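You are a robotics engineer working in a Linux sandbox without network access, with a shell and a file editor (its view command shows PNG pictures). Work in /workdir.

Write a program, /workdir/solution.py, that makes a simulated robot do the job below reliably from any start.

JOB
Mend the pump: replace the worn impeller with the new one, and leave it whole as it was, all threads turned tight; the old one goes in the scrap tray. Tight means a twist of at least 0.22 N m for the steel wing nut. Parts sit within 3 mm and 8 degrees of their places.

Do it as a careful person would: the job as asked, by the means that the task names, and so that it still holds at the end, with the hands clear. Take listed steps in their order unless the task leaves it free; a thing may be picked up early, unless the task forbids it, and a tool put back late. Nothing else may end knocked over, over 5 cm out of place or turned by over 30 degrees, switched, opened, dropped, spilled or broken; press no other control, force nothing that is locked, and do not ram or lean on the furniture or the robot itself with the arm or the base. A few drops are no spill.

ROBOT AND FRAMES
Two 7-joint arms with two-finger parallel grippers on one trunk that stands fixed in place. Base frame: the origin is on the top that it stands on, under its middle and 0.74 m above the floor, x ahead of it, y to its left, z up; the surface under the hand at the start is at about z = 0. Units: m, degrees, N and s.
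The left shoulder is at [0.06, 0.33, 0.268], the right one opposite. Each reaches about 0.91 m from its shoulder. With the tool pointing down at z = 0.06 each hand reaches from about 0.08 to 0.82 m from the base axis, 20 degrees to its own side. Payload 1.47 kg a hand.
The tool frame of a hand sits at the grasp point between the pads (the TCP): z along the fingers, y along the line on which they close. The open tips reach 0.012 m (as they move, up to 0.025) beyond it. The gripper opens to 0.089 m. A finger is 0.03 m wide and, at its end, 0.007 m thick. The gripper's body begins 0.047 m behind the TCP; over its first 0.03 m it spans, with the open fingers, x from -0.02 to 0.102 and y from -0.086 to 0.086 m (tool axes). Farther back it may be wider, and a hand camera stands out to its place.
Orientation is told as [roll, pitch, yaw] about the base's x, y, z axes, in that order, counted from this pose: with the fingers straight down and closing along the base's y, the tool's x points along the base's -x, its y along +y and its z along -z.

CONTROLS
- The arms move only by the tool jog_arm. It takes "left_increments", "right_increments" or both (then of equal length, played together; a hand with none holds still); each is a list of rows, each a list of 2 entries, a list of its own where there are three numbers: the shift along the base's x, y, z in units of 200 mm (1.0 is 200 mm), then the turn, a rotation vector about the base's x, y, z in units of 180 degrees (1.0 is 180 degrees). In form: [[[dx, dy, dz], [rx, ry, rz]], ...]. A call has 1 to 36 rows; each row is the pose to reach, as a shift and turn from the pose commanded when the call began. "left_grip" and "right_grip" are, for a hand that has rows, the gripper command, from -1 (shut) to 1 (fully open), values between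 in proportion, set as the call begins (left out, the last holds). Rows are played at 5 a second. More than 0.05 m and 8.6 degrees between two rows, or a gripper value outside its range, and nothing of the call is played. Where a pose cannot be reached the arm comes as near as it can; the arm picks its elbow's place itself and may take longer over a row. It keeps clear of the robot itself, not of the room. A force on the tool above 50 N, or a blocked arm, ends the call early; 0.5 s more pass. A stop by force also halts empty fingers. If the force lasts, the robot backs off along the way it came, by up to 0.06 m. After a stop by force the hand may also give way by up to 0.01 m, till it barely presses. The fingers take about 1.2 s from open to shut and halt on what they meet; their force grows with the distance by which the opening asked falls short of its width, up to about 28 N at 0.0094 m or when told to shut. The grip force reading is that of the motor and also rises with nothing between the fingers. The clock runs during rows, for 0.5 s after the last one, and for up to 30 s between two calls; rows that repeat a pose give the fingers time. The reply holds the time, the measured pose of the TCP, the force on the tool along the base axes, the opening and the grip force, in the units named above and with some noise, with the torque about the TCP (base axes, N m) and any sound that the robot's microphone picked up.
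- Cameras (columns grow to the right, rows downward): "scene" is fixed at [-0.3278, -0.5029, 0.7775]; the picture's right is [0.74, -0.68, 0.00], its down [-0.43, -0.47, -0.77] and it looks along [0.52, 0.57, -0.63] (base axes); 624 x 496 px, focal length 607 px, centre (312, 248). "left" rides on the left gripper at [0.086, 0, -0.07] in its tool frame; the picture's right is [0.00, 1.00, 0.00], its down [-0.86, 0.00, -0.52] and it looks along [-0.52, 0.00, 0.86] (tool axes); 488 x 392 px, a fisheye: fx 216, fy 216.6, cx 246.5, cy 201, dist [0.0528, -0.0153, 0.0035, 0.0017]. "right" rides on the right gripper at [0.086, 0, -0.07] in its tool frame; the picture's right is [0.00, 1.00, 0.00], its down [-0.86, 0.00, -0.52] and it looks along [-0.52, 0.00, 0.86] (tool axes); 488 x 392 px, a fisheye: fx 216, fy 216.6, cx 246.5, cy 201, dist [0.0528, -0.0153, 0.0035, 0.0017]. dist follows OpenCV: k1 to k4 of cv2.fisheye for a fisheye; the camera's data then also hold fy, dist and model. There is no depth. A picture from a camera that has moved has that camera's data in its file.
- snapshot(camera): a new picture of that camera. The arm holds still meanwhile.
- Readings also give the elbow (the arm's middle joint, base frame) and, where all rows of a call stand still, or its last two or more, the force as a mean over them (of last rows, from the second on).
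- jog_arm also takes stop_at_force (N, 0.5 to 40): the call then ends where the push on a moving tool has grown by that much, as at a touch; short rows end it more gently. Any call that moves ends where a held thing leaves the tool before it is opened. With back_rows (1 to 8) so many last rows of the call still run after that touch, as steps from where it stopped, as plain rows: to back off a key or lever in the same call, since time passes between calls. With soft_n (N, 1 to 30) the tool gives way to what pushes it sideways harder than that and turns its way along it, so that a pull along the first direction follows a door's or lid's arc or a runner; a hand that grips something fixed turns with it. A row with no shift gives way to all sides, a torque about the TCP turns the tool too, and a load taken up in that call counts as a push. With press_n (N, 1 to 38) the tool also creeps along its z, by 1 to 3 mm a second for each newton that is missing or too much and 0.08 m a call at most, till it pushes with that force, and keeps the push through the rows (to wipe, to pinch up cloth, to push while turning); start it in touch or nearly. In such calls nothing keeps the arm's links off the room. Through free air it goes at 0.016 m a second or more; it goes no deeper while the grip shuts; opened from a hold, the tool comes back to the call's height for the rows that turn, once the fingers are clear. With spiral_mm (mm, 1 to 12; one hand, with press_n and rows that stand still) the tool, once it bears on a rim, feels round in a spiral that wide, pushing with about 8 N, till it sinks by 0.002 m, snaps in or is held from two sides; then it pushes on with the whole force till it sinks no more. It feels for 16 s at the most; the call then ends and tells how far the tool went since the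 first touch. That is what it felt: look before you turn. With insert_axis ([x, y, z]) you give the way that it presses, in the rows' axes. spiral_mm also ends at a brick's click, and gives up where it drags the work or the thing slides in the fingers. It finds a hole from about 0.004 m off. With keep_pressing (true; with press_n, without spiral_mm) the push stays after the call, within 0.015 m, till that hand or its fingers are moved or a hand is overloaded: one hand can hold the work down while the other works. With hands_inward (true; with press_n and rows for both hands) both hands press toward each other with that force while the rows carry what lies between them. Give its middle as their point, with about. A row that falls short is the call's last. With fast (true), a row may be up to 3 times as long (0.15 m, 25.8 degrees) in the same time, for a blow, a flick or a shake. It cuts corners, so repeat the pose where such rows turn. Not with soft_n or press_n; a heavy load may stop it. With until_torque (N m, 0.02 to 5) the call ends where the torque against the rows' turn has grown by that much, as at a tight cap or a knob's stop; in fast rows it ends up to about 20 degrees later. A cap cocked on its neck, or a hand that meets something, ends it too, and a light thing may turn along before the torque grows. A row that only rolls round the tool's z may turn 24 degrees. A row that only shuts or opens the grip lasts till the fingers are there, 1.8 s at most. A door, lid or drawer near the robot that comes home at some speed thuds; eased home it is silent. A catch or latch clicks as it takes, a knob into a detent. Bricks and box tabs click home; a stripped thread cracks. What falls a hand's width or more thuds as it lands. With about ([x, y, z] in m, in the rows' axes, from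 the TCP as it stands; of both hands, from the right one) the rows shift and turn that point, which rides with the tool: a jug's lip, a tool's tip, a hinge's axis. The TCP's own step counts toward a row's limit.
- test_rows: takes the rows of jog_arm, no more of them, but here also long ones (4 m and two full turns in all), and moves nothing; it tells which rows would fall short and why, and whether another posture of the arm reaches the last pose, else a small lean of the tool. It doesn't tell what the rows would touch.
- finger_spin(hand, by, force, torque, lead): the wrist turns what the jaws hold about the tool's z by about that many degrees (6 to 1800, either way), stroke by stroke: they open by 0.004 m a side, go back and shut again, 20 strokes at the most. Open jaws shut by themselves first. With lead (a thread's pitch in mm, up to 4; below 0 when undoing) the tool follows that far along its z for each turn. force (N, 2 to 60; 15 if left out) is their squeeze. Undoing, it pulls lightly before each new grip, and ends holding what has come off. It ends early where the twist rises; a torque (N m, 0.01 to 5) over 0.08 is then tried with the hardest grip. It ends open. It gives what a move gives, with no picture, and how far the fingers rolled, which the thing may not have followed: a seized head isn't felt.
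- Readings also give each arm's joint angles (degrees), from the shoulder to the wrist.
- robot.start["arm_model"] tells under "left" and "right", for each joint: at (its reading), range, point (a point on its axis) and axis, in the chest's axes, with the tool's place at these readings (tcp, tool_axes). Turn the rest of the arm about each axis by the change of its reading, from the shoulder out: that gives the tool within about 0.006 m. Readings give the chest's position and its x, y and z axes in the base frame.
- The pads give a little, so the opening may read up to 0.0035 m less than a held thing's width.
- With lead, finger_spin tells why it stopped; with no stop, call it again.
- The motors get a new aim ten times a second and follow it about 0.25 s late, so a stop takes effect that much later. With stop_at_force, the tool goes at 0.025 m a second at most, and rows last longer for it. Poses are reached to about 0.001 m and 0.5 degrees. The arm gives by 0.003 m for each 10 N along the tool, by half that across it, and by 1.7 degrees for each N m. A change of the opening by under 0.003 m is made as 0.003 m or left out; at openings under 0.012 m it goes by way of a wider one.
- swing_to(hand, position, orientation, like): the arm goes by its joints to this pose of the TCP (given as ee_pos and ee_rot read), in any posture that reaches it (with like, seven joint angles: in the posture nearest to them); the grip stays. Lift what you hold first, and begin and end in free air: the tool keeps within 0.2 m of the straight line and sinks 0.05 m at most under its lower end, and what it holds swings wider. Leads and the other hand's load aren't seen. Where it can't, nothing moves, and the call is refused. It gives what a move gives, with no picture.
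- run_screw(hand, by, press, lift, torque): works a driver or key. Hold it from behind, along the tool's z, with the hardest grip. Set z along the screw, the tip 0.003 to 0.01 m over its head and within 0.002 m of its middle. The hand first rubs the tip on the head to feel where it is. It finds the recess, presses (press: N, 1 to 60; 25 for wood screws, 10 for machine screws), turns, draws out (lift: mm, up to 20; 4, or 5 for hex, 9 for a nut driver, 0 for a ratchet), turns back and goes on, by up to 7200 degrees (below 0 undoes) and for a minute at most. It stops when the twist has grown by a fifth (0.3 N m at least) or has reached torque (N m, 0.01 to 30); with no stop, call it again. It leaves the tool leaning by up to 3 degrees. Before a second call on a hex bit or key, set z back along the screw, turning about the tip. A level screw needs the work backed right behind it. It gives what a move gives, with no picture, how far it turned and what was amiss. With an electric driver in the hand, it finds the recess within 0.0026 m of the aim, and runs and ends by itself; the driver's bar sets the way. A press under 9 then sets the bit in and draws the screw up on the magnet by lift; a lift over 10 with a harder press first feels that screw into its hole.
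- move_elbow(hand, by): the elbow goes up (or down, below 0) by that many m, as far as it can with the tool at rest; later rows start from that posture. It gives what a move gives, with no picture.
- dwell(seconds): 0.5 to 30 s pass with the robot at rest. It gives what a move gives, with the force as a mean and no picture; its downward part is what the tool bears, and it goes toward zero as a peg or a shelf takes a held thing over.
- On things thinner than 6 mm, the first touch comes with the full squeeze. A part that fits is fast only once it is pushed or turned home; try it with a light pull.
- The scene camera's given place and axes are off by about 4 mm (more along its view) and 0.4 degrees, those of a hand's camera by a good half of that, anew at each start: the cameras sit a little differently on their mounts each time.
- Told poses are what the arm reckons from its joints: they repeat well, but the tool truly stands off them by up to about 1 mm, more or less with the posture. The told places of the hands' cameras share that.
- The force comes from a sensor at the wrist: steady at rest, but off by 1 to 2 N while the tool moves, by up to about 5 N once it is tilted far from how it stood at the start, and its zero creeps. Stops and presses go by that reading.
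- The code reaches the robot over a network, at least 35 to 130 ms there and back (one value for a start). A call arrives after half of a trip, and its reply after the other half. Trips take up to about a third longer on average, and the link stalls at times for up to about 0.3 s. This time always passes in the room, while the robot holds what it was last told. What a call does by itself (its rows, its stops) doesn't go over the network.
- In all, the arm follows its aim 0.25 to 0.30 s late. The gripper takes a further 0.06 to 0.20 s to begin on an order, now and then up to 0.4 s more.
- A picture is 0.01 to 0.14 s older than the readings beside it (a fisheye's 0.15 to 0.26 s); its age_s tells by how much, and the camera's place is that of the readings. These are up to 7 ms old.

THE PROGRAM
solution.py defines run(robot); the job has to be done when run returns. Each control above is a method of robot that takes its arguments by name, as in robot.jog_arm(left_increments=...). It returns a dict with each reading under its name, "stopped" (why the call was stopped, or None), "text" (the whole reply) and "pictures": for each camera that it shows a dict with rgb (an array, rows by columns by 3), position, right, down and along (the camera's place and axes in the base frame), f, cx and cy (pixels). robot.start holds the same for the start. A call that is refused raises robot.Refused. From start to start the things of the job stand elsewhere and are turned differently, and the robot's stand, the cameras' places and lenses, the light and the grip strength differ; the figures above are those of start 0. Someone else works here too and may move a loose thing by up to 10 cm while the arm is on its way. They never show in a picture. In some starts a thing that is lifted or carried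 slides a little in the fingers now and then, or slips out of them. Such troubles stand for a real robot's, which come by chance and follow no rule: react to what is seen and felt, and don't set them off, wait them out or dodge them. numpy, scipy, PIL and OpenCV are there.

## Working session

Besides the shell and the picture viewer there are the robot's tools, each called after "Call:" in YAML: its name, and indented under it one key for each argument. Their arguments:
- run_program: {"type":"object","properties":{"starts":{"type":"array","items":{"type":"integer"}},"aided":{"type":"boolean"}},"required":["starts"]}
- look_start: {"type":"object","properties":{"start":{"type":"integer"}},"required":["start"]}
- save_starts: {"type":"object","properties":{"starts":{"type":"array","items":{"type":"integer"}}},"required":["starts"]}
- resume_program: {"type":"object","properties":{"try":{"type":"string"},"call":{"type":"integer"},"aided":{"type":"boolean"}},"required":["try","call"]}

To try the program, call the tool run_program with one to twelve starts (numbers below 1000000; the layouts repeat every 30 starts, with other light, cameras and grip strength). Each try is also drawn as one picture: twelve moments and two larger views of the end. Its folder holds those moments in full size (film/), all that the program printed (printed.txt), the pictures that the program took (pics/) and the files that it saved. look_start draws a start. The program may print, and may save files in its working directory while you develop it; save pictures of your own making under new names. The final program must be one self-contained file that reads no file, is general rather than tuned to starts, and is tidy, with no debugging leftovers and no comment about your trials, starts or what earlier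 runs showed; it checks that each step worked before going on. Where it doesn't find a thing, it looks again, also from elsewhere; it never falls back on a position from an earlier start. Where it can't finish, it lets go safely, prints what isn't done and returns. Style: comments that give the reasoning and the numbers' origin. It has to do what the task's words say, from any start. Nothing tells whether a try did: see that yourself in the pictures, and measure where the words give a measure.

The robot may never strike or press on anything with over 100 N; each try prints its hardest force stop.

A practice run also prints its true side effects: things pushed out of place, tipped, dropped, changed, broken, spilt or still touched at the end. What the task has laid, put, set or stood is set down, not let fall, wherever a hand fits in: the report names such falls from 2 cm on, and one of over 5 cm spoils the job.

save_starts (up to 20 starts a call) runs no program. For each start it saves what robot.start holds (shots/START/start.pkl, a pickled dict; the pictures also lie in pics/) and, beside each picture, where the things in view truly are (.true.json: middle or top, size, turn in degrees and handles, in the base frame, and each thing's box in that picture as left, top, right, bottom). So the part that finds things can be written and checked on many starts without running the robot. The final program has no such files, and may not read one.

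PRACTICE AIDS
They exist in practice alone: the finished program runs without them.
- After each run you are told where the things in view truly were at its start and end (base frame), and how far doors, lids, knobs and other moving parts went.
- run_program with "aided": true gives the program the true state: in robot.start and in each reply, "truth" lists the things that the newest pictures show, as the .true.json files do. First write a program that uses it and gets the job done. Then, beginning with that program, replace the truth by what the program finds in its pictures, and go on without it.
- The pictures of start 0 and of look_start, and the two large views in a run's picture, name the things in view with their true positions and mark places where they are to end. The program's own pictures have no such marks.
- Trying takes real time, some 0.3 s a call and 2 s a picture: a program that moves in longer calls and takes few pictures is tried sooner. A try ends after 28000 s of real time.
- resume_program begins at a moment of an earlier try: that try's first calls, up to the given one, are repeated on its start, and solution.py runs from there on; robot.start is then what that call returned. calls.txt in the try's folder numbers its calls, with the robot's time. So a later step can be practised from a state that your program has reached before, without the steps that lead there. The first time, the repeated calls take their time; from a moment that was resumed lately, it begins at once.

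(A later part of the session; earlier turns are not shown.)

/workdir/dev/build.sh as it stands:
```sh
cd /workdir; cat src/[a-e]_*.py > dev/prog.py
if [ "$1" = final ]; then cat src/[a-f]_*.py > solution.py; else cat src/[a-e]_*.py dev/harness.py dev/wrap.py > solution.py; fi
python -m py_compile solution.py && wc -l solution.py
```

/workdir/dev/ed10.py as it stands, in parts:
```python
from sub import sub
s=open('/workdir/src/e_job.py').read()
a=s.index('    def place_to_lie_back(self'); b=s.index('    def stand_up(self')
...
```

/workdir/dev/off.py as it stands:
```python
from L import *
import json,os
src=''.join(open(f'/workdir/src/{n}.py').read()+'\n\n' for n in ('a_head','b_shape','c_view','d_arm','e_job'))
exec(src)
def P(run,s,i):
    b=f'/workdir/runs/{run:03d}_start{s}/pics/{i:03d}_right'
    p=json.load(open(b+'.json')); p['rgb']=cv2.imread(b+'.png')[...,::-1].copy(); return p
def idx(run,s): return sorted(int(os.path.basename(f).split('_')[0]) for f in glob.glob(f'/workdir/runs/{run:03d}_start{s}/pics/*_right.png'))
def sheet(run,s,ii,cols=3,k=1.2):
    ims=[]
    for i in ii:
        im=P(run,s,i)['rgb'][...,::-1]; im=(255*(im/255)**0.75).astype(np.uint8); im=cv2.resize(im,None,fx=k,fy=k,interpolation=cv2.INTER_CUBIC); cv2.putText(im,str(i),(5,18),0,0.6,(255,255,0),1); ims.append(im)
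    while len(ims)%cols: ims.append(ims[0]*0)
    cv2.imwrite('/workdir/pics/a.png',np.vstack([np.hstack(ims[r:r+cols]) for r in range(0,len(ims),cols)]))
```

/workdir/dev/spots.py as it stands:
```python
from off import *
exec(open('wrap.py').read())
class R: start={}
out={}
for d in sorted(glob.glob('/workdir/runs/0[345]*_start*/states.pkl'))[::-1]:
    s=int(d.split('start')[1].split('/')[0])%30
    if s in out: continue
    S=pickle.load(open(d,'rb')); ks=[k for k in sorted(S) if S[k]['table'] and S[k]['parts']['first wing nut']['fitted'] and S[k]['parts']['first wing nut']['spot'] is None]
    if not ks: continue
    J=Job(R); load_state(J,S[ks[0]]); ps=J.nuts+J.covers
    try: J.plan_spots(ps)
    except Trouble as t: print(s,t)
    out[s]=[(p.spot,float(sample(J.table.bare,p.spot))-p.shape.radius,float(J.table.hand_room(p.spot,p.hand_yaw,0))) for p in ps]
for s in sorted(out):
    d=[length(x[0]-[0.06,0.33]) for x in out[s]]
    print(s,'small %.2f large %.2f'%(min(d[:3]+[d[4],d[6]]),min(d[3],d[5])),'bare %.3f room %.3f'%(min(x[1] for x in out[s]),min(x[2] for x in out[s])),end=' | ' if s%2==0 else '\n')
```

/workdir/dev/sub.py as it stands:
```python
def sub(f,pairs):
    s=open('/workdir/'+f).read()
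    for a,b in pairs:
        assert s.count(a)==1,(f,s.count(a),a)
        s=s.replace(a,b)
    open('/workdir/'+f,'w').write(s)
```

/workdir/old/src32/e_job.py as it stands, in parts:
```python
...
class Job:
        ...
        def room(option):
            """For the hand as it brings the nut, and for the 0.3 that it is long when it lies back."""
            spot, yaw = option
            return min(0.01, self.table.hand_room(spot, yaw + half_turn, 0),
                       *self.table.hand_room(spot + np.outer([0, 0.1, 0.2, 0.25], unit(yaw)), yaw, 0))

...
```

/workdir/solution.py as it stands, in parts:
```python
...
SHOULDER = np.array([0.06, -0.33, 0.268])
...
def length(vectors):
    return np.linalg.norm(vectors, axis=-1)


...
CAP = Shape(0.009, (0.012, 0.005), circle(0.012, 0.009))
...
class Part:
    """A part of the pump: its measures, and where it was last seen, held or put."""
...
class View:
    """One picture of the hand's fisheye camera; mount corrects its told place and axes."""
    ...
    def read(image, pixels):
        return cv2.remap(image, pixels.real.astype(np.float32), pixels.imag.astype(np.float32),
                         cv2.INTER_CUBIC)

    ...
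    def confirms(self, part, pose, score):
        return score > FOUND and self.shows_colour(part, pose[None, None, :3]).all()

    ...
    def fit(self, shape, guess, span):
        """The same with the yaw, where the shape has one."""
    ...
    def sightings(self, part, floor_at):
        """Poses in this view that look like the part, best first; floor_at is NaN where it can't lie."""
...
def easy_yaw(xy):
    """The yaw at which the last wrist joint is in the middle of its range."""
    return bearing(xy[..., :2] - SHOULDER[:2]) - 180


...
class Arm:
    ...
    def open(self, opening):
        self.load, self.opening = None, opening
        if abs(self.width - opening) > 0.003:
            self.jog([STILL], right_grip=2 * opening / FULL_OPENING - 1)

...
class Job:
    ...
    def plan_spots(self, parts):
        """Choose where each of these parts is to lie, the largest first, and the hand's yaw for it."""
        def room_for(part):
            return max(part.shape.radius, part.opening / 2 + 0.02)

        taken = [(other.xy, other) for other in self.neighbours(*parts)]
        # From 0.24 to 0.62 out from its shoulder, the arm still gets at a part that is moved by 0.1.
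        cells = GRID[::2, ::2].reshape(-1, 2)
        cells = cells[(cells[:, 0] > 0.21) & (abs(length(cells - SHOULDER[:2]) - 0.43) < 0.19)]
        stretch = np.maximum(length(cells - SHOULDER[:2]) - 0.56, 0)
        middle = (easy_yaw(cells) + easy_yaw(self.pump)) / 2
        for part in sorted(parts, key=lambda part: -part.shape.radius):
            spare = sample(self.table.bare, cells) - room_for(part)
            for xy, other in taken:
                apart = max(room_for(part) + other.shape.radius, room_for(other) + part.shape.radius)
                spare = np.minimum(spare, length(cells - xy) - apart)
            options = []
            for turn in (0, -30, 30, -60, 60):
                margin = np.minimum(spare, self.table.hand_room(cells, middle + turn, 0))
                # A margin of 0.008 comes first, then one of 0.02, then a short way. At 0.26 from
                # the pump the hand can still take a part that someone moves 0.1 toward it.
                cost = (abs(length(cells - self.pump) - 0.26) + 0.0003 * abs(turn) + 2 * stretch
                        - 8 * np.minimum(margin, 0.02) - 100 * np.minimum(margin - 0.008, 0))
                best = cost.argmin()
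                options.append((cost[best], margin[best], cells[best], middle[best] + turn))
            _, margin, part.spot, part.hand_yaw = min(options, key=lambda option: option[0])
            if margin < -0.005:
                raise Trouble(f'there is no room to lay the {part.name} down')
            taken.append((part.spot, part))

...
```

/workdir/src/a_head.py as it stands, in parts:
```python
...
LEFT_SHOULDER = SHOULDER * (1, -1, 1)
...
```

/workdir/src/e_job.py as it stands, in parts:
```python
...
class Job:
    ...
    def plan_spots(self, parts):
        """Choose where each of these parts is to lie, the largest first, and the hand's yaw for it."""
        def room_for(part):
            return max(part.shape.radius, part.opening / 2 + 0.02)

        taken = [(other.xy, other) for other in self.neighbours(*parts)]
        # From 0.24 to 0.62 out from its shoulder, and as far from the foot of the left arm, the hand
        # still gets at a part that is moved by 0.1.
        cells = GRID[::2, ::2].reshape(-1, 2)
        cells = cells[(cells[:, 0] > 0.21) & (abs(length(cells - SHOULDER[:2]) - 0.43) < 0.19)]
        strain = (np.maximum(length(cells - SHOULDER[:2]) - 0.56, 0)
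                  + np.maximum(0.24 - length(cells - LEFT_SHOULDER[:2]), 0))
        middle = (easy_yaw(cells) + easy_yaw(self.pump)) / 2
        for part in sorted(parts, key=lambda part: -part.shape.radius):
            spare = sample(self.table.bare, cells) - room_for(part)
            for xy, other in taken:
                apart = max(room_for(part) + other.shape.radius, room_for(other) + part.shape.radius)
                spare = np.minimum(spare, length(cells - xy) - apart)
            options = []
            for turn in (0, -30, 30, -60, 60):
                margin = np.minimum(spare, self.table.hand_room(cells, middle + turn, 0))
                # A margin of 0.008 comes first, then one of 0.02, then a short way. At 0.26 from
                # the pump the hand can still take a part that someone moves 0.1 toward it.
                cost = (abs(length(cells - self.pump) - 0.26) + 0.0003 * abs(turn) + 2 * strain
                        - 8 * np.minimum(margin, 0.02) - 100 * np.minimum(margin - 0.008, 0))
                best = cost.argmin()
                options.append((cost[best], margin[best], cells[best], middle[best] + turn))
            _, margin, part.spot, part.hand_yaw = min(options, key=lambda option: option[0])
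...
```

```bash
cd /workdir/dev; python - <<'E'
from sub import sub
sub('src/e_job.py',[
("""        # From 0.24 to 0.62 out from its shoulder, and as far from the foot of the left arm, the hand
        # still gets at a part that is moved by 0.1.
""","""        # From 0.24 to 0.62 out from its shoulder, the arm still gets at a part that is moved by 0.1.
"""),
("""        strain = (np.maximum(length(cells - SHOULDER[:2]) - 0.56, 0)
                  + np.maximum(0.24 - length(cells - LEFT_SHOULDER[:2]), 0))
""","""        stretch = np.maximum(length(cells - SHOULDER[:2]) - 0.56, 0)
"""),
("""            options = []
            for turn in (0, -30""","""            # A small part could also be moved so near the left arm's foot that the hand has no room.
            strain = stretch + 3 * np.maximum(0.23 - part.shape.radius - from_left, 0)
            options = []
            for turn in (0, -30"""),
("""        middle = (easy_yaw(cells) + easy_yaw(self.pump)) / 2
""","""        from_left = length(cells - LEFT_SHOULDER[:2])
        middle = (easy_yaw(cells) + easy_yaw(self.pump)) / 2
""")])
E
python spots.py; cd ..; sh dev/build.sh final; awk 'length>105{print FILENAME":"FNR": "length}' solution.py; cd dev; python - <<'E'
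from off import *
cap=Part('cap',CAP,View.is_yellow,0.139)
for i in (388,407,411,415,538,588,593):
    v=View(P(54,94,i),np.zeros(6))
    pose,s=v.fit(CAP,np.r_[0.175,0.05,0.139,0] if i==388 else np.r_[0.21,0.24,0,0],0.015); print(i,v.confirms(cap,pose,s),[ (np.round(p[:2],3).tolist(),round(float(s),1)) for p,s in v.sightings(cap,lambda xy:0.0) if s>0.8])
E
```

```text
0 small 0.74 large 0.25 bare 0.026 room 0.010 | 1 small 0.69 large 0.20 bare 0.022 room 0.018
2 small 0.48 large 0.22 bare 0.021 room 0.010 | 3 small 0.70 large 0.28 bare 0.019 room 0.016
4 small 0.40 large 0.29 bare 0.022 room 0.009 | 5 small 0.68 large 0.18 bare 0.019 room 0.020
6 small 0.66 large 0.18 bare 0.010 room 0.023 | 7 small 0.46 large 0.18 bare 0.021 room 0.008
8 small 0.46 large 0.20 bare 0.020 room 0.008 | 9 small 0.50 large 0.19 bare 0.022 room 0.010
10 small 0.45 large 0.19 bare 0.020 room 0.008 | 11 small 0.41 large 0.31 bare 0.023 room 0.010
12 small 0.46 large 0.23 bare 0.022 room 0.008 | 13 small 0.67 large 0.60 bare 0.022 room 0.010
14 small 0.45 large 0.17 bare 0.022 room 0.014 | 15 small 0.68 large 0.21 bare 0.022 room 0.022
16 small 0.46 large 0.23 bare 0.022 room 0.008 | 17 small 0.45 large 0.22 bare 0.022 room 0.014
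18 small 0.76 large 0.23 bare 0.021 room 0.021 | 19 small 0.49 large 0.27 bare 0.020 room 0.015
20 small 0.67 large 0.19 bare 0.019 room 0.022 | 21 small 0.51 large 0.19 bare 0.022 room 0.020
22 small 0.51 large 0.23 bare 0.014 room 0.011 | 23 small 0.44 large 0.30 bare 0.021 room 0.012
24 small 0.52 large 0.19 bare 0.022 room 0.009 | 25 small 0.69 large 0.29 bare 0.025 room 0.017
26 small 0.77 large 0.28 bare 0.019 room 0.015 | 27 small 0.47 large 0.23 bare 0.021 room 0.015
28 small 0.46 large 0.63 bare 0.020 room 0.009 | 29 small 0.67 large 0.20 bare 0.020 room 0.019
1554 solution.py
388 True [([0.313, -0.035], 1.4), ([0.321, -0.032], 1.2), ([0.32, -0.014], 1.0), ([0.162, 0.003], 0.9), ([0.153, -0.017], 0.9), ([0.309, -0.017], 0.8)]
407 True [([0.21, 0.242], 2.5)]
411 True [([0.21, 0.243], 2.6), ([0.078, 0.503], 1.0), ([0.019, 0.563], 1.0), ([-0.03, 0.544], 0.8), ([-0.015, 0.543], 0.8), ([0.103, 0.498], 0.8)]
415 True [([0.21, 0.242], 2.4)]
538 True [([0.21, 0.242], 2.4)]
588 True [([0.212, 0.242], 2.6), ([0.317, -0.033], 1.5), ([0.324, -0.033], 1.4), ([0.32, -0.014], 1.1), ([0.326, -0.015], 1.0), ([0.104, 0.503], 0.8)]
593 True [([0.21, 0.242], 2.5)]
```

```bash
cd /workdir; rm -rf old/src55; cp -r src old/src55; cp solution.py old/solution55.py; tail -3 solution.py
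```

```text
def run(robot):
    Job(robot).mend()
```

Call:
run_program:
  starts: [97,98,99,100,101,102,103,104,105,106,107,108]

```text
start 97: the program ran to its end; ended at 1489 s after 904 calls; force stops 0; side effects: none; picture: runs/055_start97/film.png
truly, at the start (base frame, m): pump gasket middle [0.175, 0.05, 0.101], turned -90.0 degrees; new impeller middle [0.14, -0.128, 0.013], turned -86.0 degrees; pump housing middle [0.184, 0.042, 0.129], turned -90.0 degrees; pump strainer middle [0.175, 0.05, 0.164], turned -90.0 degrees; steel wing nut middle [0.237, 0.05, 0.177], turned -90.0 degrees; steel wing nut middle [0.144, 0.104, 0.177], turned -90.0 degrees; steel wing nut middle [0.144, -0.004, 0.177], turned -90.0 degrees; scrap tray top [0.344, -0.168, 0.004], turned 127.0 degrees; pump leaflet middle [0.429, 0.17, 0.133], turned -83.0 degrees; scrap tray middle [0.344, -0.168, 0.014], turned -53.0 degrees; pump motor middle [0.175, 0.05, 0.088], turned -90.0 degrees
truly, at the end (base frame, m): pump gasket middle [0.177, 0.051, 0.101], turned -90.0 degrees; new impeller middle [0.176, 0.051, 0.125], turned -91.0 degrees; pump housing middle [0.186, 0.043, 0.129], turned -90.0 degrees; pump strainer middle [0.176, 0.052, 0.164], turned -90.0 degrees; steel wing nut middle [0.238, 0.051, 0.176], turned 169.0 degrees; steel wing nut middle [0.145, 0.105, 0.176], turned -145.0 degrees; steel wing nut middle [0.145, -0.002, 0.176], turned -158.0 degrees; worn impeller middle [0.346, -0.169, 0.017], turned -89.0 degrees; scrap tray top [0.344, -0.168, 0.004], turned 127.0 degrees; scrap tray middle [0.344, -0.168, 0.014], turned -53.0 degrees; slide box middle [0.28, -0.46, 0.01], turned -94.0 degrees
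truly, parts that move: green mailer left lid wing turns from 90 (shut) to 0 (open) degrees: 0 at the start, 0 to 0 on the way, 0 at the end; green mailer left back ear turns from 90 (shut) to 0 (open) degrees: 0 at the start, 0 to 0 on the way, 0 at the end; green mailer left inner wall turns from 90 (shut) to 0 (open) degrees: -0 at the start, -0 to -0 on the way, -0 at the end; green mailer left wall top turns from 90 (shut) to 0 (open) degrees: -0 at the start, -0 to -0 on the way, -0 at the end; green mailer tuck flap turns from 90 (shut) to 0 (open) degrees: -0 at the start, -0 to -0 on the way, -0 at the end; green mailer left outer wall turns from 90 (shut) to 0 (open) degrees: -0 at the start, -0 to -0 on the way, -0 at the end; green mailer lid turns from 90 (shut) to 0 (open) degrees: -0 at the start, -0 to -0 on the way, -0 at the end
The pump is mended.

start 98: the program ran to its end; ended at 1578 s after 988 calls; force stops 0; side effects: none; picture: runs/055_start98/film.png
truly, at the start (base frame, m): pump gasket middle [0.175, 0.05, 0.101], turned -90.0 degrees; new impeller middle [0.025, -0.128, 0.013], turned 94.0 degrees; pump housing middle [0.184, 0.042, 0.129], turned -90.0 degrees; pump strainer middle [0.175, 0.05, 0.164], turned -90.0 degrees; steel wing nut middle [0.237, 0.05, 0.177], turned -90.0 degrees; steel wing nut middle [0.144, 0.104, 0.177], turned -90.0 degrees; steel wing nut middle [0.144, -0.004, 0.177], turned -90.0 degrees; scrap tray top [0.201, -0.137, 0.004], turned 79.0 degrees; pump leaflet middle [0.445, 0.149, 0.133], turned -75.0 degrees; scrap tray middle [0.201, -0.137, 0.014], turned -101.0 degrees; pump motor middle [0.175, 0.05, 0.088], turned -90.0 degrees
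truly, at the end (base frame, m): pump gasket middle [0.176, 0.051, 0.101], turned -90.0 degrees; new impeller middle [0.176, 0.051, 0.125], turned 90.0 degrees; pump housing middle [0.185, 0.043, 0.129], turned -90.0 degrees; pump strainer middle [0.176, 0.051, 0.164], turned -91.0 degrees; steel wing nut middle [0.237, 0.05, 0.176], turned -178.0 degrees; steel wing nut middle [0.144, 0.104, 0.176], turned -134.0 degrees; steel wing nut middle [0.144, -0.003, 0.176], turned -135.0 degrees; worn impeller middle [0.2, -0.137, 0.017], turned -90.0 degrees; scrap tray top [0.201, -0.137, 0.004], turned 79.0 degrees; slide box middle [0.28, -0.46, 0.01], turned -94.0 degrees; scrap tray middle [0.201, -0.137, 0.014], turned -101.0 degrees
truly, parts that move: green mailer left lid wing turns from 90 (shut) to 0 (open) degrees: 0 at the start, 0 to 0 on the way, 0 at the end; green mailer left back ear turns from 90 (shut) to 0 (open) degrees: 0 at the start, 0 to 0 on the way, 0 at the end; green mailer left inner wall turns from 90 (shut) to 0 (open) degrees: -0 at the start, -0 to -0 on the way, -0 at the end; green mailer left wall top turns from 90 (shut) to 0 (open) degrees: -0 at the start, -0 to -0 on the way, -0 at the end; green mailer tuck flap turns from 90 (shut) to 0 (open) degrees: -0 at the start, -0 to -0 on the way, -0 at the end; green mailer left outer wall turns from 90 (shut) to 0 (open) degrees: -0 at the start, -0 to -0 on the way, -0 at the end
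Trouble: the worn impeller slipped out of the fingers
Trouble: the strainer slipped out of the fingers
Trouble: the strainer does not go on
The pump is mended.

start 99: the program ran to its end; ended at 1437 s after 879 calls; force stops 0; side effects: none; picture: runs/055_start99/film.png
truly, at the start (base frame, m): pump gasket middle [0.175, 0.0, 0.101], turned -90.0 degrees; new impeller middle [0.035, -0.194, 0.013], turned 74.0 degrees; pump housing middle [0.184, -0.008, 0.129], turned -90.0 degrees; pump strainer middle [0.175, 0.0, 0.164], turned -90.0 degrees; steel wing nut middle [0.237, 0.0, 0.177], turned -90.0 degrees; steel wing nut middle [0.144, 0.054, 0.177], turned -90.0 degrees; steel wing nut middle [0.144, -0.054, 0.177], turned -90.0 degrees; scrap tray top [0.251, -0.216, 0.004], turned 178.0 degrees; pump leaflet middle [0.431, 0.14, 0.133], turned -73.0 degrees; slide box middle [0.28, -0.51, 0.01], turned -94.0 degrees; pump motor middle [0.175, 0.0, 0.088], turned -90.0 degrees; scrap tray middle [0.251, -0.216, 0.014], turned -2.0 degrees
truly, at the end (base frame, m): pump gasket middle [0.175, 0.0, 0.101], turned -91.0 degrees; new impeller middle [0.176, 0.0, 0.125], turned 90.0 degrees; pump housing middle [0.184, -0.009, 0.129], turned -91.0 degrees; pump strainer middle [0.176, 0.0, 0.164], turned -91.0 degrees; steel wing nut middle [0.237, 0.0, 0.177], turned -63.0 degrees; steel wing nut middle [0.145, 0.054, 0.177], turned -51.0 degrees; steel wing nut middle [0.144, -0.053, 0.177], turned -48.0 degrees; worn impeller middle [0.252, -0.216, 0.017], turned -89.0 degrees; scrap tray top [0.251, -0.216, 0.004], turned 178.0 degrees; scrap tray middle [0.251, -0.216, 0.014], turned -2.0 degrees; slide box middle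 [0.28, -0.51, 0.01], turned -94.0 degrees
truly, parts that move: green mailer left lid wing turns from 90 (shut) to 0 (open) degrees: 0 at the start, 0 to 0 on the way, 0 at the end; green mailer left inner wall turns from 90 (shut) to 0 (open) degrees: -0 at the start, -0 to -0 on the way, -0 at the end; green mailer left back ear turns from 90 (shut) to 0 (open) degrees: 0 at the start, 0 to 0 on the way, 0 at the end; green mailer left wall top turns from 90 (shut) to 0 (open) degrees: -0 at the start, -0 to -0 on the way, -0 at the end; green mailer tuck flap turns from 90 (shut) to 0 (open) degrees: -0 at the start, -0 to -0 on the way, -0 at the end; green mailer left outer wall turns from 90 (shut) to 0 (open) degrees: -0 at the start, -0 to -0 on the way, -0 at the end
The pump is mended.

start 100: the program ran to its end; ended at 1475 s after 940 calls; force stops 0; side effects: none; picture: runs/055_start100/film.png
truly, at the start (base frame, m): pump gasket middle [0.175, 0.05, 0.101], turned -90.0 degrees; new impeller middle [0.076, -0.209, 0.013], turned -55.0 degrees; pump housing middle [0.184, 0.042, 0.129], turned -90.0 degrees; pump strainer middle [0.175, 0.05, 0.164], turned -90.0 degrees; steel wing nut middle [0.237, 0.05, 0.177], turned -90.0 degrees; steel wing nut middle [0.144, 0.104, 0.177], turned -90.0 degrees; steel wing nut middle [0.144, -0.004, 0.177], turned -90.0 degrees; scrap tray top [0.235, -0.14, 0.004], turned -25.0 degrees; pump leaflet middle [0.43, 0.201, 0.133], turned -82.0 degrees; scrap tray middle [0.235, -0.14, 0.014], turned 155.0 degrees
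truly, at the end (base frame, m): pump gasket middle [0.175, 0.05, 0.101], turned -90.0 degrees; new impeller middle [0.175, 0.05, 0.125], turned -30.0 degrees; pump housing middle [0.184, 0.041, 0.129], turned -90.0 degrees; pump strainer middle [0.174, 0.05, 0.164], turned -90.0 degrees; steel wing nut middle [0.237, 0.05, 0.177], turned -86.0 degrees; steel wing nut middle [0.144, 0.104, 0.177], turned -27.0 degrees; steel wing nut middle [0.144, -0.004, 0.177], turned -38.0 degrees; worn impeller middle [0.233, -0.141, 0.017], turned -90.0 degrees; scrap tray top [0.235, -0.14, 0.004], turned -25.0 degrees; slide box middle [0.28, -0.46, 0.01], turned -94.0 degrees; scrap tray middle [0.235, -0.14, 0.014], turned 155.0 degrees; pump leaflet middle [0.43, 0.201, 0.133], turned -82.0 degrees
truly, parts that move: green mailer left lid wing turns from 90 (shut) to 0 (open) degrees: 0 at the start, 0 to 0 on the way, 0 at the end; green mailer tuck flap turns from 90 (shut) to 0 (open) degrees: -0 at the start, -0 to -0 on the way, -0 at the end; green mailer left back ear turns from 90 (shut) to 0 (open) degrees: 0 at the start, 0 to 0 on the way, 0 at the end; green mailer left inner wall turns from 90 (shut) to 0 (open) degrees: -0 at the start, -0 to -0 on the way, -0 at the end; green mailer lid turns from 90 (shut) to 0 (open) degrees: -0 at the start, -0 to -0 on the way, -0 at the end; green mailer left wall top turns from 90 (shut) to 0 (open) degrees: -0 at the start, -0 to -0 on the way, -0 at the end; green mailer left outer wall turns from 90 (shut) to 0 (open) degrees: -0 at the start, -0 to -0 on the way, -0 at the end
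Trouble: the fingers shut to 0.0 m, not on the strainer
The pump is mended.

start 101: the program ran to its end; ended at 1454 s after 913 calls; force stops 0; side effects: none; picture: runs/055_start101/film.png
truly, at the start (base frame, m): pump gasket middle [0.175, 0.05, 0.101], turned -90.0 degrees; new impeller middle [0.102, -0.185, 0.013], turned -35.0 degrees; pump housing middle [0.184, 0.042, 0.129], turned -90.0 degrees; pump strainer middle [0.175, 0.05, 0.164], turned -90.0 degrees; steel wing nut middle [0.237, 0.05, 0.177], turned -90.0 degrees; steel wing nut middle [0.144, 0.104, 0.177], turned -90.0 degrees; steel wing nut middle [0.144, -0.004, 0.177], turned -90.0 degrees; scrap tray top [0.274, -0.18, 0.004], turned 56.0 degrees; pump leaflet middle [0.514, -0.003, 0.133], turned -95.0 degrees; scrap tray middle [0.274, -0.18, 0.014], turned -124.0 degrees
truly, at the end (base frame, m): pump gasket middle [0.176, 0.05, 0.101], turned -90.0 degrees; new impeller middle [0.176, 0.051, 0.125], turned -31.0 degrees; pump housing middle [0.185, 0.042, 0.129], turned -90.0 degrees; pump strainer middle [0.176, 0.052, 0.164], turned -90.0 degrees; steel wing nut middle [0.237, 0.051, 0.176], turned -133.0 degrees; steel wing nut middle [0.144, 0.104, 0.176], turned -128.0 degrees; steel wing nut middle [0.144, -0.003, 0.176], turned 124.0 degrees; worn impeller middle [0.278, -0.184, 0.017], turned -90.0 degrees; scrap tray top [0.274, -0.18, 0.004], turned 56.0 degrees; slide box middle [0.28, -0.46, 0.01], turned -94.0 degrees; scrap tray middle [0.274, -0.18, 0.014], turned -124.0 degrees; pump leaflet middle [0.514, -0.003, 0.133], turned -95.0 degrees
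truly, parts that move: green mailer left lid wing turns from 90 (shut) to 0 (open) degrees: 0 at the start, 0 to 0 on the way, 0 at the end; green mailer tuck flap turns from 90 (shut) to 0 (open) degrees: -0 at the start, -0 to -0 on the way, -0 at the end; green mailer left back ear turns from 90 (shut) to 0 (open) degrees: 0 at the start, 0 to 0 on the way, 0 at the end; green mailer lid turns from 90 (shut) to 0 (open) degrees: -0 at the start, -0 to -0 on the way, -0 at the end; green mailer left inner wall turns from 90 (shut) to 0 (open) degrees: -0 at the start, -0 to -0 on the way, -0 at the end; green mailer left wall top turns from 90 (shut) to 0 (open) degrees: -0 at the start, -0 to -0 on the way, -0 at the end; green mailer left outer wall turns from 90 (shut) to 0 (open) degrees: -0 at the start, -0 to -0 on the way, -0 at the end; green mailer left front ear turns from 90 (shut) to 0 (open) degrees: -0 at the start, -0 to -0 on the way, -0 at the end
Trouble: the wear ring slipped out of the fingers
The pump is mended.

start 102: the program ran to its end; ended at 1547 s after 992 calls; force stops 0; side effects: none; picture: runs/055_start102/film.png
truly, at the start (base frame, m): pump gasket middle [0.175, 0.05, 0.101], turned -90.0 degrees; new impeller middle [0.062, -0.186, 0.013], turned -139.0 degrees; pump housing middle [0.184, 0.042, 0.129], turned -90.0 degrees; pump strainer middle [0.175, 0.05, 0.164], turned -90.0 degrees; steel wing nut middle [0.237, 0.05, 0.177], turned -90.0 degrees; steel wing nut middle [0.144, 0.104, 0.177], turned -90.0 degrees; steel wing nut middle [0.144, -0.004, 0.177], turned -90.0 degrees; scrap tray top [0.216, -0.182, 0.004], turned 100.0 degrees; pump leaflet middle [0.476, -0.014, 0.133], turned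 -89.0 degrees; scrap tray middle [0.216, -0.182, 0.014], turned -80.0 degrees; slide box middle [0.28, -0.46, 0.01], turned -94.0 degrees; pump motor middle [0.175, 0.05, 0.088], turned -90.0 degrees
truly, at the end (base frame, m): pump gasket middle [0.176, 0.05, 0.101], turned -90.0 degrees; new impeller middle [0.175, 0.05, 0.125], turned -150.0 degrees; pump housing middle [0.184, 0.042, 0.129], turned -90.0 degrees; pump strainer middle [0.175, 0.05, 0.164], turned -90.0 degrees; steel wing nut middle [0.237, 0.05, 0.177], turned -57.0 degrees; steel wing nut middle [0.144, 0.104, 0.177], turned 147.0 degrees; steel wing nut middle [0.144, -0.004, 0.177], turned -43.0 degrees; worn impeller middle [0.214, -0.19, 0.017], turned -90.0 degrees; scrap tray top [0.216, -0.182, 0.004], turned 100.0 degrees; slide box middle [0.28, -0.46, 0.01], turned -94.0 degrees; pump leaflet middle [0.476, -0.014, 0.133], turned -89.0 degrees; scrap tray middle [0.216, -0.182, 0.014], turned -80.0 degrees
truly, parts that move: green mailer left lid wing turns from 90 (shut) to 0 (open) degrees: 0 at the start, 0 to 0 on the way, 0 at the end; green mailer left back ear turns from 90 (shut) to 0 (open) degrees: 0 at the start, 0 to 0 on the way, 0 at the end; green mailer tuck flap turns from 90 (shut) to 0 (open) degrees: -0 at the start, -0 to -0 on the way, -0 at the end; green mailer left inner wall turns from 90 (shut) to 0 (open) degrees: -0 at the start, -0 to -0 on the way, -0 at the end; green mailer lid turns from 90 (shut) to 0 (open) degrees: -0 at the start, -0 to -0 on the way, -0 at the end; green mailer left wall top turns from 90 (shut) to 0 (open) degrees: -0 at the start, -0 to -0 on the way, -0 at the end; green mailer left outer wall turns from 90 (shut) to 0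 (open) degrees: -0 at the start, -0 to -0 on the way, -0 at the end; green mailer back wall turns from 90 (shut) to 0 (open) degrees: -0 at the start, -0 to -0 on the way, -0 at the end
Trouble: the third wing nut slipped out of the fingers
Trouble: the fingers shut to 0.0 m, not on the second wing nut
The pump is mended.

start 103: the program ran to its end; ended at 1541 s after 949 calls; force stops 0; side effects: none; picture: runs/055_start103/film.png
truly, at the start (base frame, m): pump gasket middle [0.175, 0.05, 0.101], turned -90.0 degrees; new impeller middle [0.01, -0.22, 0.013], turned 24.0 degrees; pump housing middle [0.184, 0.042, 0.129], turned -90.0 degrees; pump strainer middle [0.175, 0.05, 0.164], turned -90.0 degrees; steel wing nut middle [0.237, 0.05, 0.177], turned -90.0 degrees; steel wing nut middle [0.144, 0.104, 0.177], turned -90.0 degrees; steel wing nut middle [0.144, -0.004, 0.177], turned -90.0 degrees; scrap tray top [0.179, -0.189, 0.004], turned 89.0 degrees; pump leaflet middle [0.401, 0.137, 0.133], turned -82.0 degrees; pump motor middle [0.175, 0.05, 0.088], turned -90.0 degrees; scrap tray middle [0.179, -0.189, 0.014], turned -91.0 degrees
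truly, at the end (base frame, m): pump gasket middle [0.176, 0.05, 0.101], turned -90.0 degrees; new impeller middle [0.175, 0.05, 0.125], turned 32.0 degrees; pump housing middle [0.185, 0.042, 0.129], turned -90.0 degrees; pump strainer middle [0.175, 0.05, 0.164], turned -90.0 degrees; steel wing nut middle [0.237, 0.051, 0.177], turned -118.0 degrees; steel wing nut middle [0.144, 0.104, 0.177], turned -38.0 degrees; steel wing nut middle [0.145, -0.004, 0.177], turned -50.0 degrees; worn impeller middle [0.178, -0.19, 0.017], turned -90.0 degrees; scrap tray top [0.179, -0.189, 0.004], turned 89.0 degrees; slide box middle [0.28, -0.46, 0.01], turned -94.0 degrees; scrap tray middle [0.179, -0.189, 0.014], turned -91.0 degrees
truly, parts that move: green mailer left lid wing turns from 90 (shut) to 0 (open) degrees: 0 at the start, 0 to 0 on the way, 0 at the end; green mailer tuck flap turns from 90 (shut) to 0 (open) degrees: -0 at the start, -0 to -0 on the way, -0 at the end; green mailer left back ear turns from 90 (shut) to 0 (open) degrees: 0 at the start, 0 to 0 on the way, 0 at the end; green mailer lid turns from 90 (shut) to 0 (open) degrees: -0 at the start, -0 to -0 on the way, -0 at the end; green mailer left inner wall turns from 90 (shut) to 0 (open) degrees: -0 at the start, -0 to -0 on the way, -0 at the end; green mailer left wall top turns from 90 (shut) to 0 (open) degrees: -0 at the start, -0 to -0 on the way, -0 at the end; green mailer left outer wall turns from 90 (shut) to 0 (open) degrees: -0 at the start, -0 to -0 on the way, -0 at the end; green mailer back wall turns from 90 (shut) to 0 (open) degrees: -0 at the start, -0 to -0 on the way, -0 at the end
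The pump is mended.

start 104: the program ran to its end; ended at 1438 s after 902 calls; force stops 0; side effects: none; picture: runs/055_start104/film.png
truly, at the start (base frame, m): pump gasket middle [0.175, 0.1, 0.101], turned -90.0 degrees; new impeller middle [0.05, -0.149, 0.013], turned -1.0 degrees; pump housing middle [0.184, 0.092, 0.129], turned -90.0 degrees; pump strainer middle [0.175, 0.1, 0.164], turned -90.0 degrees; steel wing nut middle [0.237, 0.1, 0.177], turned -90.0 degrees; steel wing nut middle [0.144, 0.154, 0.177], turned -90.0 degrees; steel wing nut middle [0.144, 0.046, 0.177], turned -90.0 degrees; scrap tray top [0.183, -0.075, 0.004], turned 72.0 degrees; pump leaflet middle [0.47, 0.088, 0.133], turned -76.0 degrees; pump motor middle [0.175, 0.1, 0.088], turned -90.0 degrees; scrap tray middle [0.183, -0.075, 0.014], turned -108.0 degrees
truly, at the end (base frame, m): pump gasket middle [0.176, 0.101, 0.101], turned -91.0 degrees; new impeller middle [0.176, 0.101, 0.125], turned -31.0 degrees; pump housing middle [0.185, 0.093, 0.129], turned -91.0 degrees; pump strainer middle [0.176, 0.101, 0.164], turned -90.0 degrees; steel wing nut middle [0.238, 0.1, 0.177], turned -135.0 degrees; steel wing nut middle [0.145, 0.155, 0.177], turned -32.0 degrees; steel wing nut middle [0.144, 0.047, 0.177], turned -35.0 degrees; worn impeller middle [0.184, -0.077, 0.017], turned -93.0 degrees; scrap tray top [0.183, -0.075, 0.004], turned 72.0 degrees; slide box middle [0.28, -0.41, 0.01], turned -94.0 degrees; mailer leaflet middle [0.534, -0.66, 0.133], turned -90.0 degrees; green mailer left lid wing middle [0.274, -0.564, 0.002], turned to 0.0 degrees (shut 90.0, open 0.0)
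truly, parts that move: green mailer left lid wing turns from 90 (shut) to 0 (open) degrees: 0 at the start, 0 to 0 on the way, 0 at the end; green mailer left back ear turns from 90 (shut) to 0 (open) degrees: 0 at the start, 0 to 0 on the way, 0 at the end; green mailer left inner wall turns from 90 (shut) to 0 (open) degrees: -0 at the start, -0 to -0 on the way, -0 at the end; green mailer tuck flap turns from 90 (shut) to 0 (open) degrees: -0 at the start, -0 to -0 on the way, -0 at the end; green mailer left wall top turns from 90 (shut) to 0 (open) degrees: -0 at the start, -0 to -0 on the way, -0 at the end; green mailer lid turns from 90 (shut) to 0 (open) degrees: -0 at the start, -0 to -0 on the way, -0 at the end; green mailer left outer wall turns from 90 (shut) to 0 (open) degrees: -0 at the start, -0 to -0 on the way, -0 at the end
Trouble: the wear ring slipped out of the fingers
The pump is mended.

start 105: the program ran to its end; ended at 1483 s after 896 calls; force stops 0; side effects: none; picture: runs/055_start105/film.png
truly, at the start (base frame, m): pump gasket middle [0.175, 0.05, 0.101], turned -90.0 degrees; new impeller middle [0.108, -0.153, 0.013], turned -16.0 degrees; pump housing middle [0.184, 0.042, 0.129], turned -90.0 degrees; pump strainer middle [0.175, 0.05, 0.164], turned -90.0 degrees; steel wing nut middle [0.237, 0.05, 0.177], turned -90.0 degrees; steel wing nut middle [0.144, 0.104, 0.177], turned -90.0 degrees; steel wing nut middle [0.144, -0.004, 0.177], turned -90.0 degrees; scrap tray top [0.276, -0.145, 0.004], turned 55.0 degrees; pump leaflet middle [0.451, 0.199, 0.133], turned -95.0 degrees; scrap tray middle [0.276, -0.145, 0.014], turned -125.0 degrees; pump motor middle [0.175, 0.05, 0.088], turned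 -90.0 degrees
truly, at the end (base frame, m): pump gasket middle [0.175, 0.052, 0.101], turned -90.0 degrees; new impeller middle [0.175, 0.051, 0.125], turned -29.0 degrees; pump housing middle [0.184, 0.044, 0.129], turned -90.0 degrees; pump strainer middle [0.175, 0.052, 0.164], turned -90.0 degrees; steel wing nut middle [0.237, 0.051, 0.176], turned -149.0 degrees; steel wing nut middle [0.144, 0.105, 0.176], turned -131.0 degrees; steel wing nut middle [0.144, -0.003, 0.176], turned -133.0 degrees; worn impeller middle [0.276, -0.155, 0.017], turned -90.0 degrees; scrap tray top [0.276, -0.145, 0.004], turned 55.0 degrees; slide box middle [0.28, -0.46, 0.01], turned -94.0 degrees; scrap tray middle [0.276, -0.145, 0.014], turned -125.0 degrees; pump leaflet middle [0.451, 0.199, 0.133], turned -95.0 degrees
truly, parts that move: green mailer left lid wing turns from 90 (shut) to 0 (open) degrees: 0 at the start, 0 to 0 on the way, 0 at the end; green mailer left back ear turns from 90 (shut) to 0 (open) degrees: 0 at the start, 0 to 0 on the way, 0 at the end; green mailer left inner wall turns from 90 (shut) to 0 (open) degrees: -0 at the start, -0 to -0 on the way, -0 at the end; green mailer left wall top turns from 90 (shut) to 0 (open) degrees: -0 at the start, -0 to -0 on the way, -0 at the end; green mailer tuck flap turns from 90 (shut) to 0 (open) degrees: -0 at the start, -0 to -0 on the way, -0 at the end; green mailer lid turns from 90 (shut) to 0 (open) degrees: -0 at the start, -0 to -0 on the way, -0 at the end; green mailer left outer wall turns from 90 (shut) to 0 (open) degrees: -0 at the start, -0 to -0 on the way, -0 at the end
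The pump is mended.

start 106: the program ran to its end; ended at 1357 s after 843 calls; force stops 0; side effects: none; picture: runs/055_start106/film.png
truly, at the start (base frame, m): pump gasket middle [0.175, 0.05, 0.101], turned -90.0 degrees; new impeller middle [0.126, -0.126, 0.013], turned -13.0 degrees; pump housing middle [0.184, 0.042, 0.129], turned -90.0 degrees; pump strainer middle [0.175, 0.05, 0.164], turned -90.0 degrees; steel wing nut middle [0.237, 0.05, 0.177], turned -90.0 degrees; steel wing nut middle [0.144, 0.104, 0.177], turned -90.0 degrees; steel wing nut middle [0.144, -0.004, 0.177], turned -90.0 degrees; scrap tray top [0.266, -0.215, 0.004], turned 106.0 degrees; pump leaflet middle [0.473, 0.063, 0.133], turned -91.0 degrees; pump motor middle [0.175, 0.05, 0.088], turned -90.0 degrees; scrap tray middle [0.266, -0.215, 0.014], turned -74.0 degrees
truly, at the end (base frame, m): pump gasket middle [0.176, 0.051, 0.101], turned -90.0 degrees; new impeller middle [0.175, 0.051, 0.125], turned -29.0 degrees; pump housing middle [0.185, 0.042, 0.129], turned -90.0 degrees; pump strainer middle [0.176, 0.051, 0.164], turned -90.0 degrees; steel wing nut middle [0.237, 0.05, 0.177], turned -54.0 degrees; steel wing nut middle [0.144, 0.105, 0.177], turned -33.0 degrees; steel wing nut middle [0.144, -0.003, 0.177], turned -39.0 degrees; worn impeller middle [0.267, -0.218, 0.017], turned -90.0 degrees; scrap tray top [0.266, -0.215, 0.004], turned 106.0 degrees; slide box middle [0.28, -0.46, 0.01], turned -94.0 degrees; scrap tray middle [0.266, -0.215, 0.014], turned -74.0 degrees
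truly, parts that move: green mailer left lid wing turns from 90 (shut) to 0 (open) degrees: 0 at the start, 0 to 0 on the way, 0 at the end; green mailer left inner wall turns from 90 (shut) to 0 (open) degrees: -0 at the start, -0 to -0 on the way, -0 at the end; green mailer left back ear turns from 90 (shut) to 0 (open) degrees: 0 at the start, 0 to 0 on the way, 0 at the end; green mailer left wall top turns from 90 (shut) to 0 (open) degrees: -0 at the start, -0 to -0 on the way, -0 at the end; green mailer left outer wall turns from 90 (shut) to 0 (open) degrees: -0 at the start, -0 to -0 on the way, -0 at the end; green mailer tuck flap turns from 90 (shut) to 0 (open) degrees: -0 at the start, -0 to -0 on the way, -0 at the end; green mailer lid turns from 90 (shut) to 0 (open) degrees: -0 at the start, -0 to -0 on the way, -0 at the end
The pump is mended.

start 107: the program ran to its end; ended at 1511 s after 915 calls; force stops 0; side effects: none; picture: runs/055_start107/film.png
truly, at the start (base frame, m): pump gasket middle [0.175, 0.05, 0.101], turned -90.0 degrees; new impeller middle [0.136, -0.203, 0.013], turned 20.0 degrees; pump housing middle [0.184, 0.042, 0.129], turned -90.0 degrees; pump strainer middle [0.175, 0.05, 0.164], turned -90.0 degrees; steel wing nut middle [0.237, 0.05, 0.177], turned -90.0 degrees; steel wing nut middle [0.144, 0.104, 0.177], turned -90.0 degrees; steel wing nut middle [0.144, -0.004, 0.177], turned -90.0 degrees; scrap tray top [0.298, -0.19, 0.004], turned 114.0 degrees; scrap tray middle [0.298, -0.19, 0.014], turned -66.0 degrees; pump leaflet middle [0.446, 0.214, 0.133], turned -89.0 degrees
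truly, at the end (base frame, m): pump gasket middle [0.175, 0.051, 0.101], turned -90.0 degrees; new impeller middle [0.175, 0.05, 0.125], turned 30.0 degrees; pump housing middle [0.184, 0.042, 0.129], turned -90.0 degrees; pump strainer middle [0.176, 0.05, 0.164], turned -90.0 degrees; steel wing nut middle [0.237, 0.05, 0.177], turned -57.0 degrees; steel wing nut middle [0.144, 0.104, 0.177], turned -36.0 degrees; steel wing nut middle [0.144, -0.004, 0.177], turned -47.0 degrees; worn impeller middle [0.301, -0.198, 0.017], turned -90.0 degrees; scrap tray top [0.298, -0.19, 0.004], turned 114.0 degrees; scrap tray middle [0.298, -0.19, 0.014], turned -66.0 degrees; slide box middle [0.28, -0.46, 0.01], turned -94.0 degrees; pump leaflet middle [0.446, 0.214, 0.133], turned -89.0 degrees
truly, parts that move: green mailer left lid wing turns from 90 (shut) to 0 (open) degrees: 0 at the start, 0 to 0 on the way, 0 at the end; green mailer tuck flap turns from 90 (shut) to 0 (open) degrees: -0 at the start, -0 to -0 on the way, -0 at the end; green mailer left back ear turns from 90 (shut) to 0 (open) degrees: 0 at the start, 0 to 0 on the way, 0 at the end; green mailer left inner wall turns from 90 (shut) to 0 (open) degrees: -0 at the start, -0 to -0 on the way, -0 at the end; green mailer lid turns from 90 (shut) to 0 (open) degrees: -0 at the start, -0 to -0 on the way, -0 at the end; green mailer left wall top turns from 90 (shut) to 0 (open) degrees: -0 at the start, -0 to -0 on the way, -0 at the end; green mailer left outer wall turns from 90 (shut) to 0 (open) degrees: -0 at the start, -0 to -0 on the way, -0 at the end
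Trouble: the fingers shut to 0.0 m, not on the strainer
The pump is mended.

start 108: the program ran to its end; ended at 1523 s after 920 calls; force stops 0; side effects: none; picture: runs/055_start108/film.png
truly, at the start (base frame, m): pump gasket middle [0.175, 0.05, 0.101], turned -90.0 degrees; new impeller middle [0.032, -0.115, 0.013], turned 62.0 degrees; pump housing middle [0.184, 0.042, 0.129], turned -90.0 degrees; pump strainer middle [0.175, 0.05, 0.164], turned -90.0 degrees; steel wing nut middle [0.237, 0.05, 0.177], turned -90.0 degrees; steel wing nut middle [0.144, 0.104, 0.177], turned -90.0 degrees; steel wing nut middle [0.144, -0.004, 0.177], turned -90.0 degrees; scrap tray top [0.186, -0.135, 0.004], turned -160.0 degrees; pump leaflet middle [0.446, 0.073, 0.133], turned -91.0 degrees; pump motor middle [0.175, 0.05, 0.088], turned -90.0 degrees
truly, at the end (base frame, m): pump gasket middle [0.175, 0.051, 0.101], turned -90.0 degrees; new impeller middle [0.175, 0.05, 0.125], turned 90.0 degrees; pump housing middle [0.185, 0.042, 0.129], turned -90.0 degrees; pump strainer middle [0.175, 0.051, 0.164], turned -90.0 degrees; steel wing nut middle [0.237, 0.05, 0.177], turned -57.0 degrees; steel wing nut middle [0.144, 0.104, 0.177], turned -15.0 degrees; steel wing nut middle [0.144, -0.003, 0.177], turned -40.0 degrees; worn impeller middle [0.185, -0.137, 0.017], turned -89.0 degrees; scrap tray top [0.186, -0.135, 0.004], turned -160.0 degrees; slide box middle [0.28, -0.46, 0.01], turned -94.0 degrees; scrap tray middle [0.186, -0.135, 0.014], turned 20.0 degrees
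truly, parts that move: green mailer left lid wing turns from 90 (shut) to 0 (open) degrees: 0 at the start, 0 to 0 on the way, 0 at the end; green mailer left back ear turns from 90 (shut) to 0 (open) degrees: 0 at the start, 0 to 0 on the way, 0 at the end; green mailer left inner wall turns from 90 (shut) to 0 (open) degrees: -0 at the start, -0 to -0 on the way, -0 at the end; green mailer tuck flap turns from 90 (shut) to 0 (open) degrees: -0 at the start, -0 to -0 on the way, -0 at the end; green mailer left wall top turns from 90 (shut) to 0 (open) degrees: -0 at the start, -0 to -0 on the way, -0 at the end; green mailer lid turns from 90 (shut) to 0 (open) degrees: -0 at the start, -0 to -0 on the way, -0 at the end; green mailer left outer wall turns from 90 (shut) to 0 (open) degrees: -0 at the start, -0 to -0 on the way, -0 at the end
Trouble: the second wing nut slipped out of the fingers
The pump is mended.
```

```bash
cd /workdir && cmp solution.py old/solution55.py && echo same && wc -l solution.py && python3 -c "import ast;ast.parse(open('solution.py').read());print('ok')" && grep -nE "open\(|truth|imwrite|np\.load|np\.save|pickle|start [0-9]|trial" solution.py | head -20; ls runs | tail -14; ls runs/055_start98
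```

```text
same
1554 solution.py
ok
672:    def open(self, opening):
920:        self.arm.open(part.opening)
967:        self.arm.open(part.opening)
1046:        arm.open(part.width + part.play + 0.004 if arm.was_held_up(target[:2]) else part.opening)
1056:        self.arm.open(part.opening)
1095:    def lay_in_the_open(self, part):
1136:            self.lay_in_the_open(part)
1181:        arm.open(0.0)
1211:            arm.open(nut.opening)
1255:            self.lay_in_the_open(held)
1382:            self.lay_in_the_open(part)
1481:            arm.open(arm.opening)
054_start95
054_start96
055_start100
055_start101
055_start102
055_start103
055_start104
055_start105
055_start106
055_start107
055_start108
055_start97
055_start98
055_start99
calls.txt
film
film.png
pics
printed.txt
solution.py
```

```bash
cd /workdir && for d in runs/055_start*; do echo "== $d"; cat $d/printed.txt | tail -12; done
```

```text
== runs/055_start100
Trouble: the fingers shut to 0.0 m, not on the strainer
The pump is mended.
== runs/055_start101
Trouble: the wear ring slipped out of the fingers
The pump is mended.
== runs/055_start102
Trouble: the third wing nut slipped out of the fingers
Trouble: the fingers shut to 0.0 m, not on the second wing nut
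The pump is mended.
== runs/055_start103
The pump is mended.
== runs/055_start104
Trouble: the wear ring slipped out of the fingers
The pump is mended.
== runs/055_start105
The pump is mended.
== runs/055_start106
The pump is mended.
== runs/055_start107
Trouble: the fingers shut to 0.0 m, not on the strainer
The pump is mended.
== runs/055_start108
Trouble: the second wing nut slipped out of the fingers
The pump is mended.
== runs/055_start97
The pump is mended.
== runs/055_start98
Trouble: the worn impeller slipped out of the fingers
Trouble: the strainer slipped out of the fingers
Trouble: the strainer does not go on
The pump is mended.
== runs/055_start99
The pump is mended.
```

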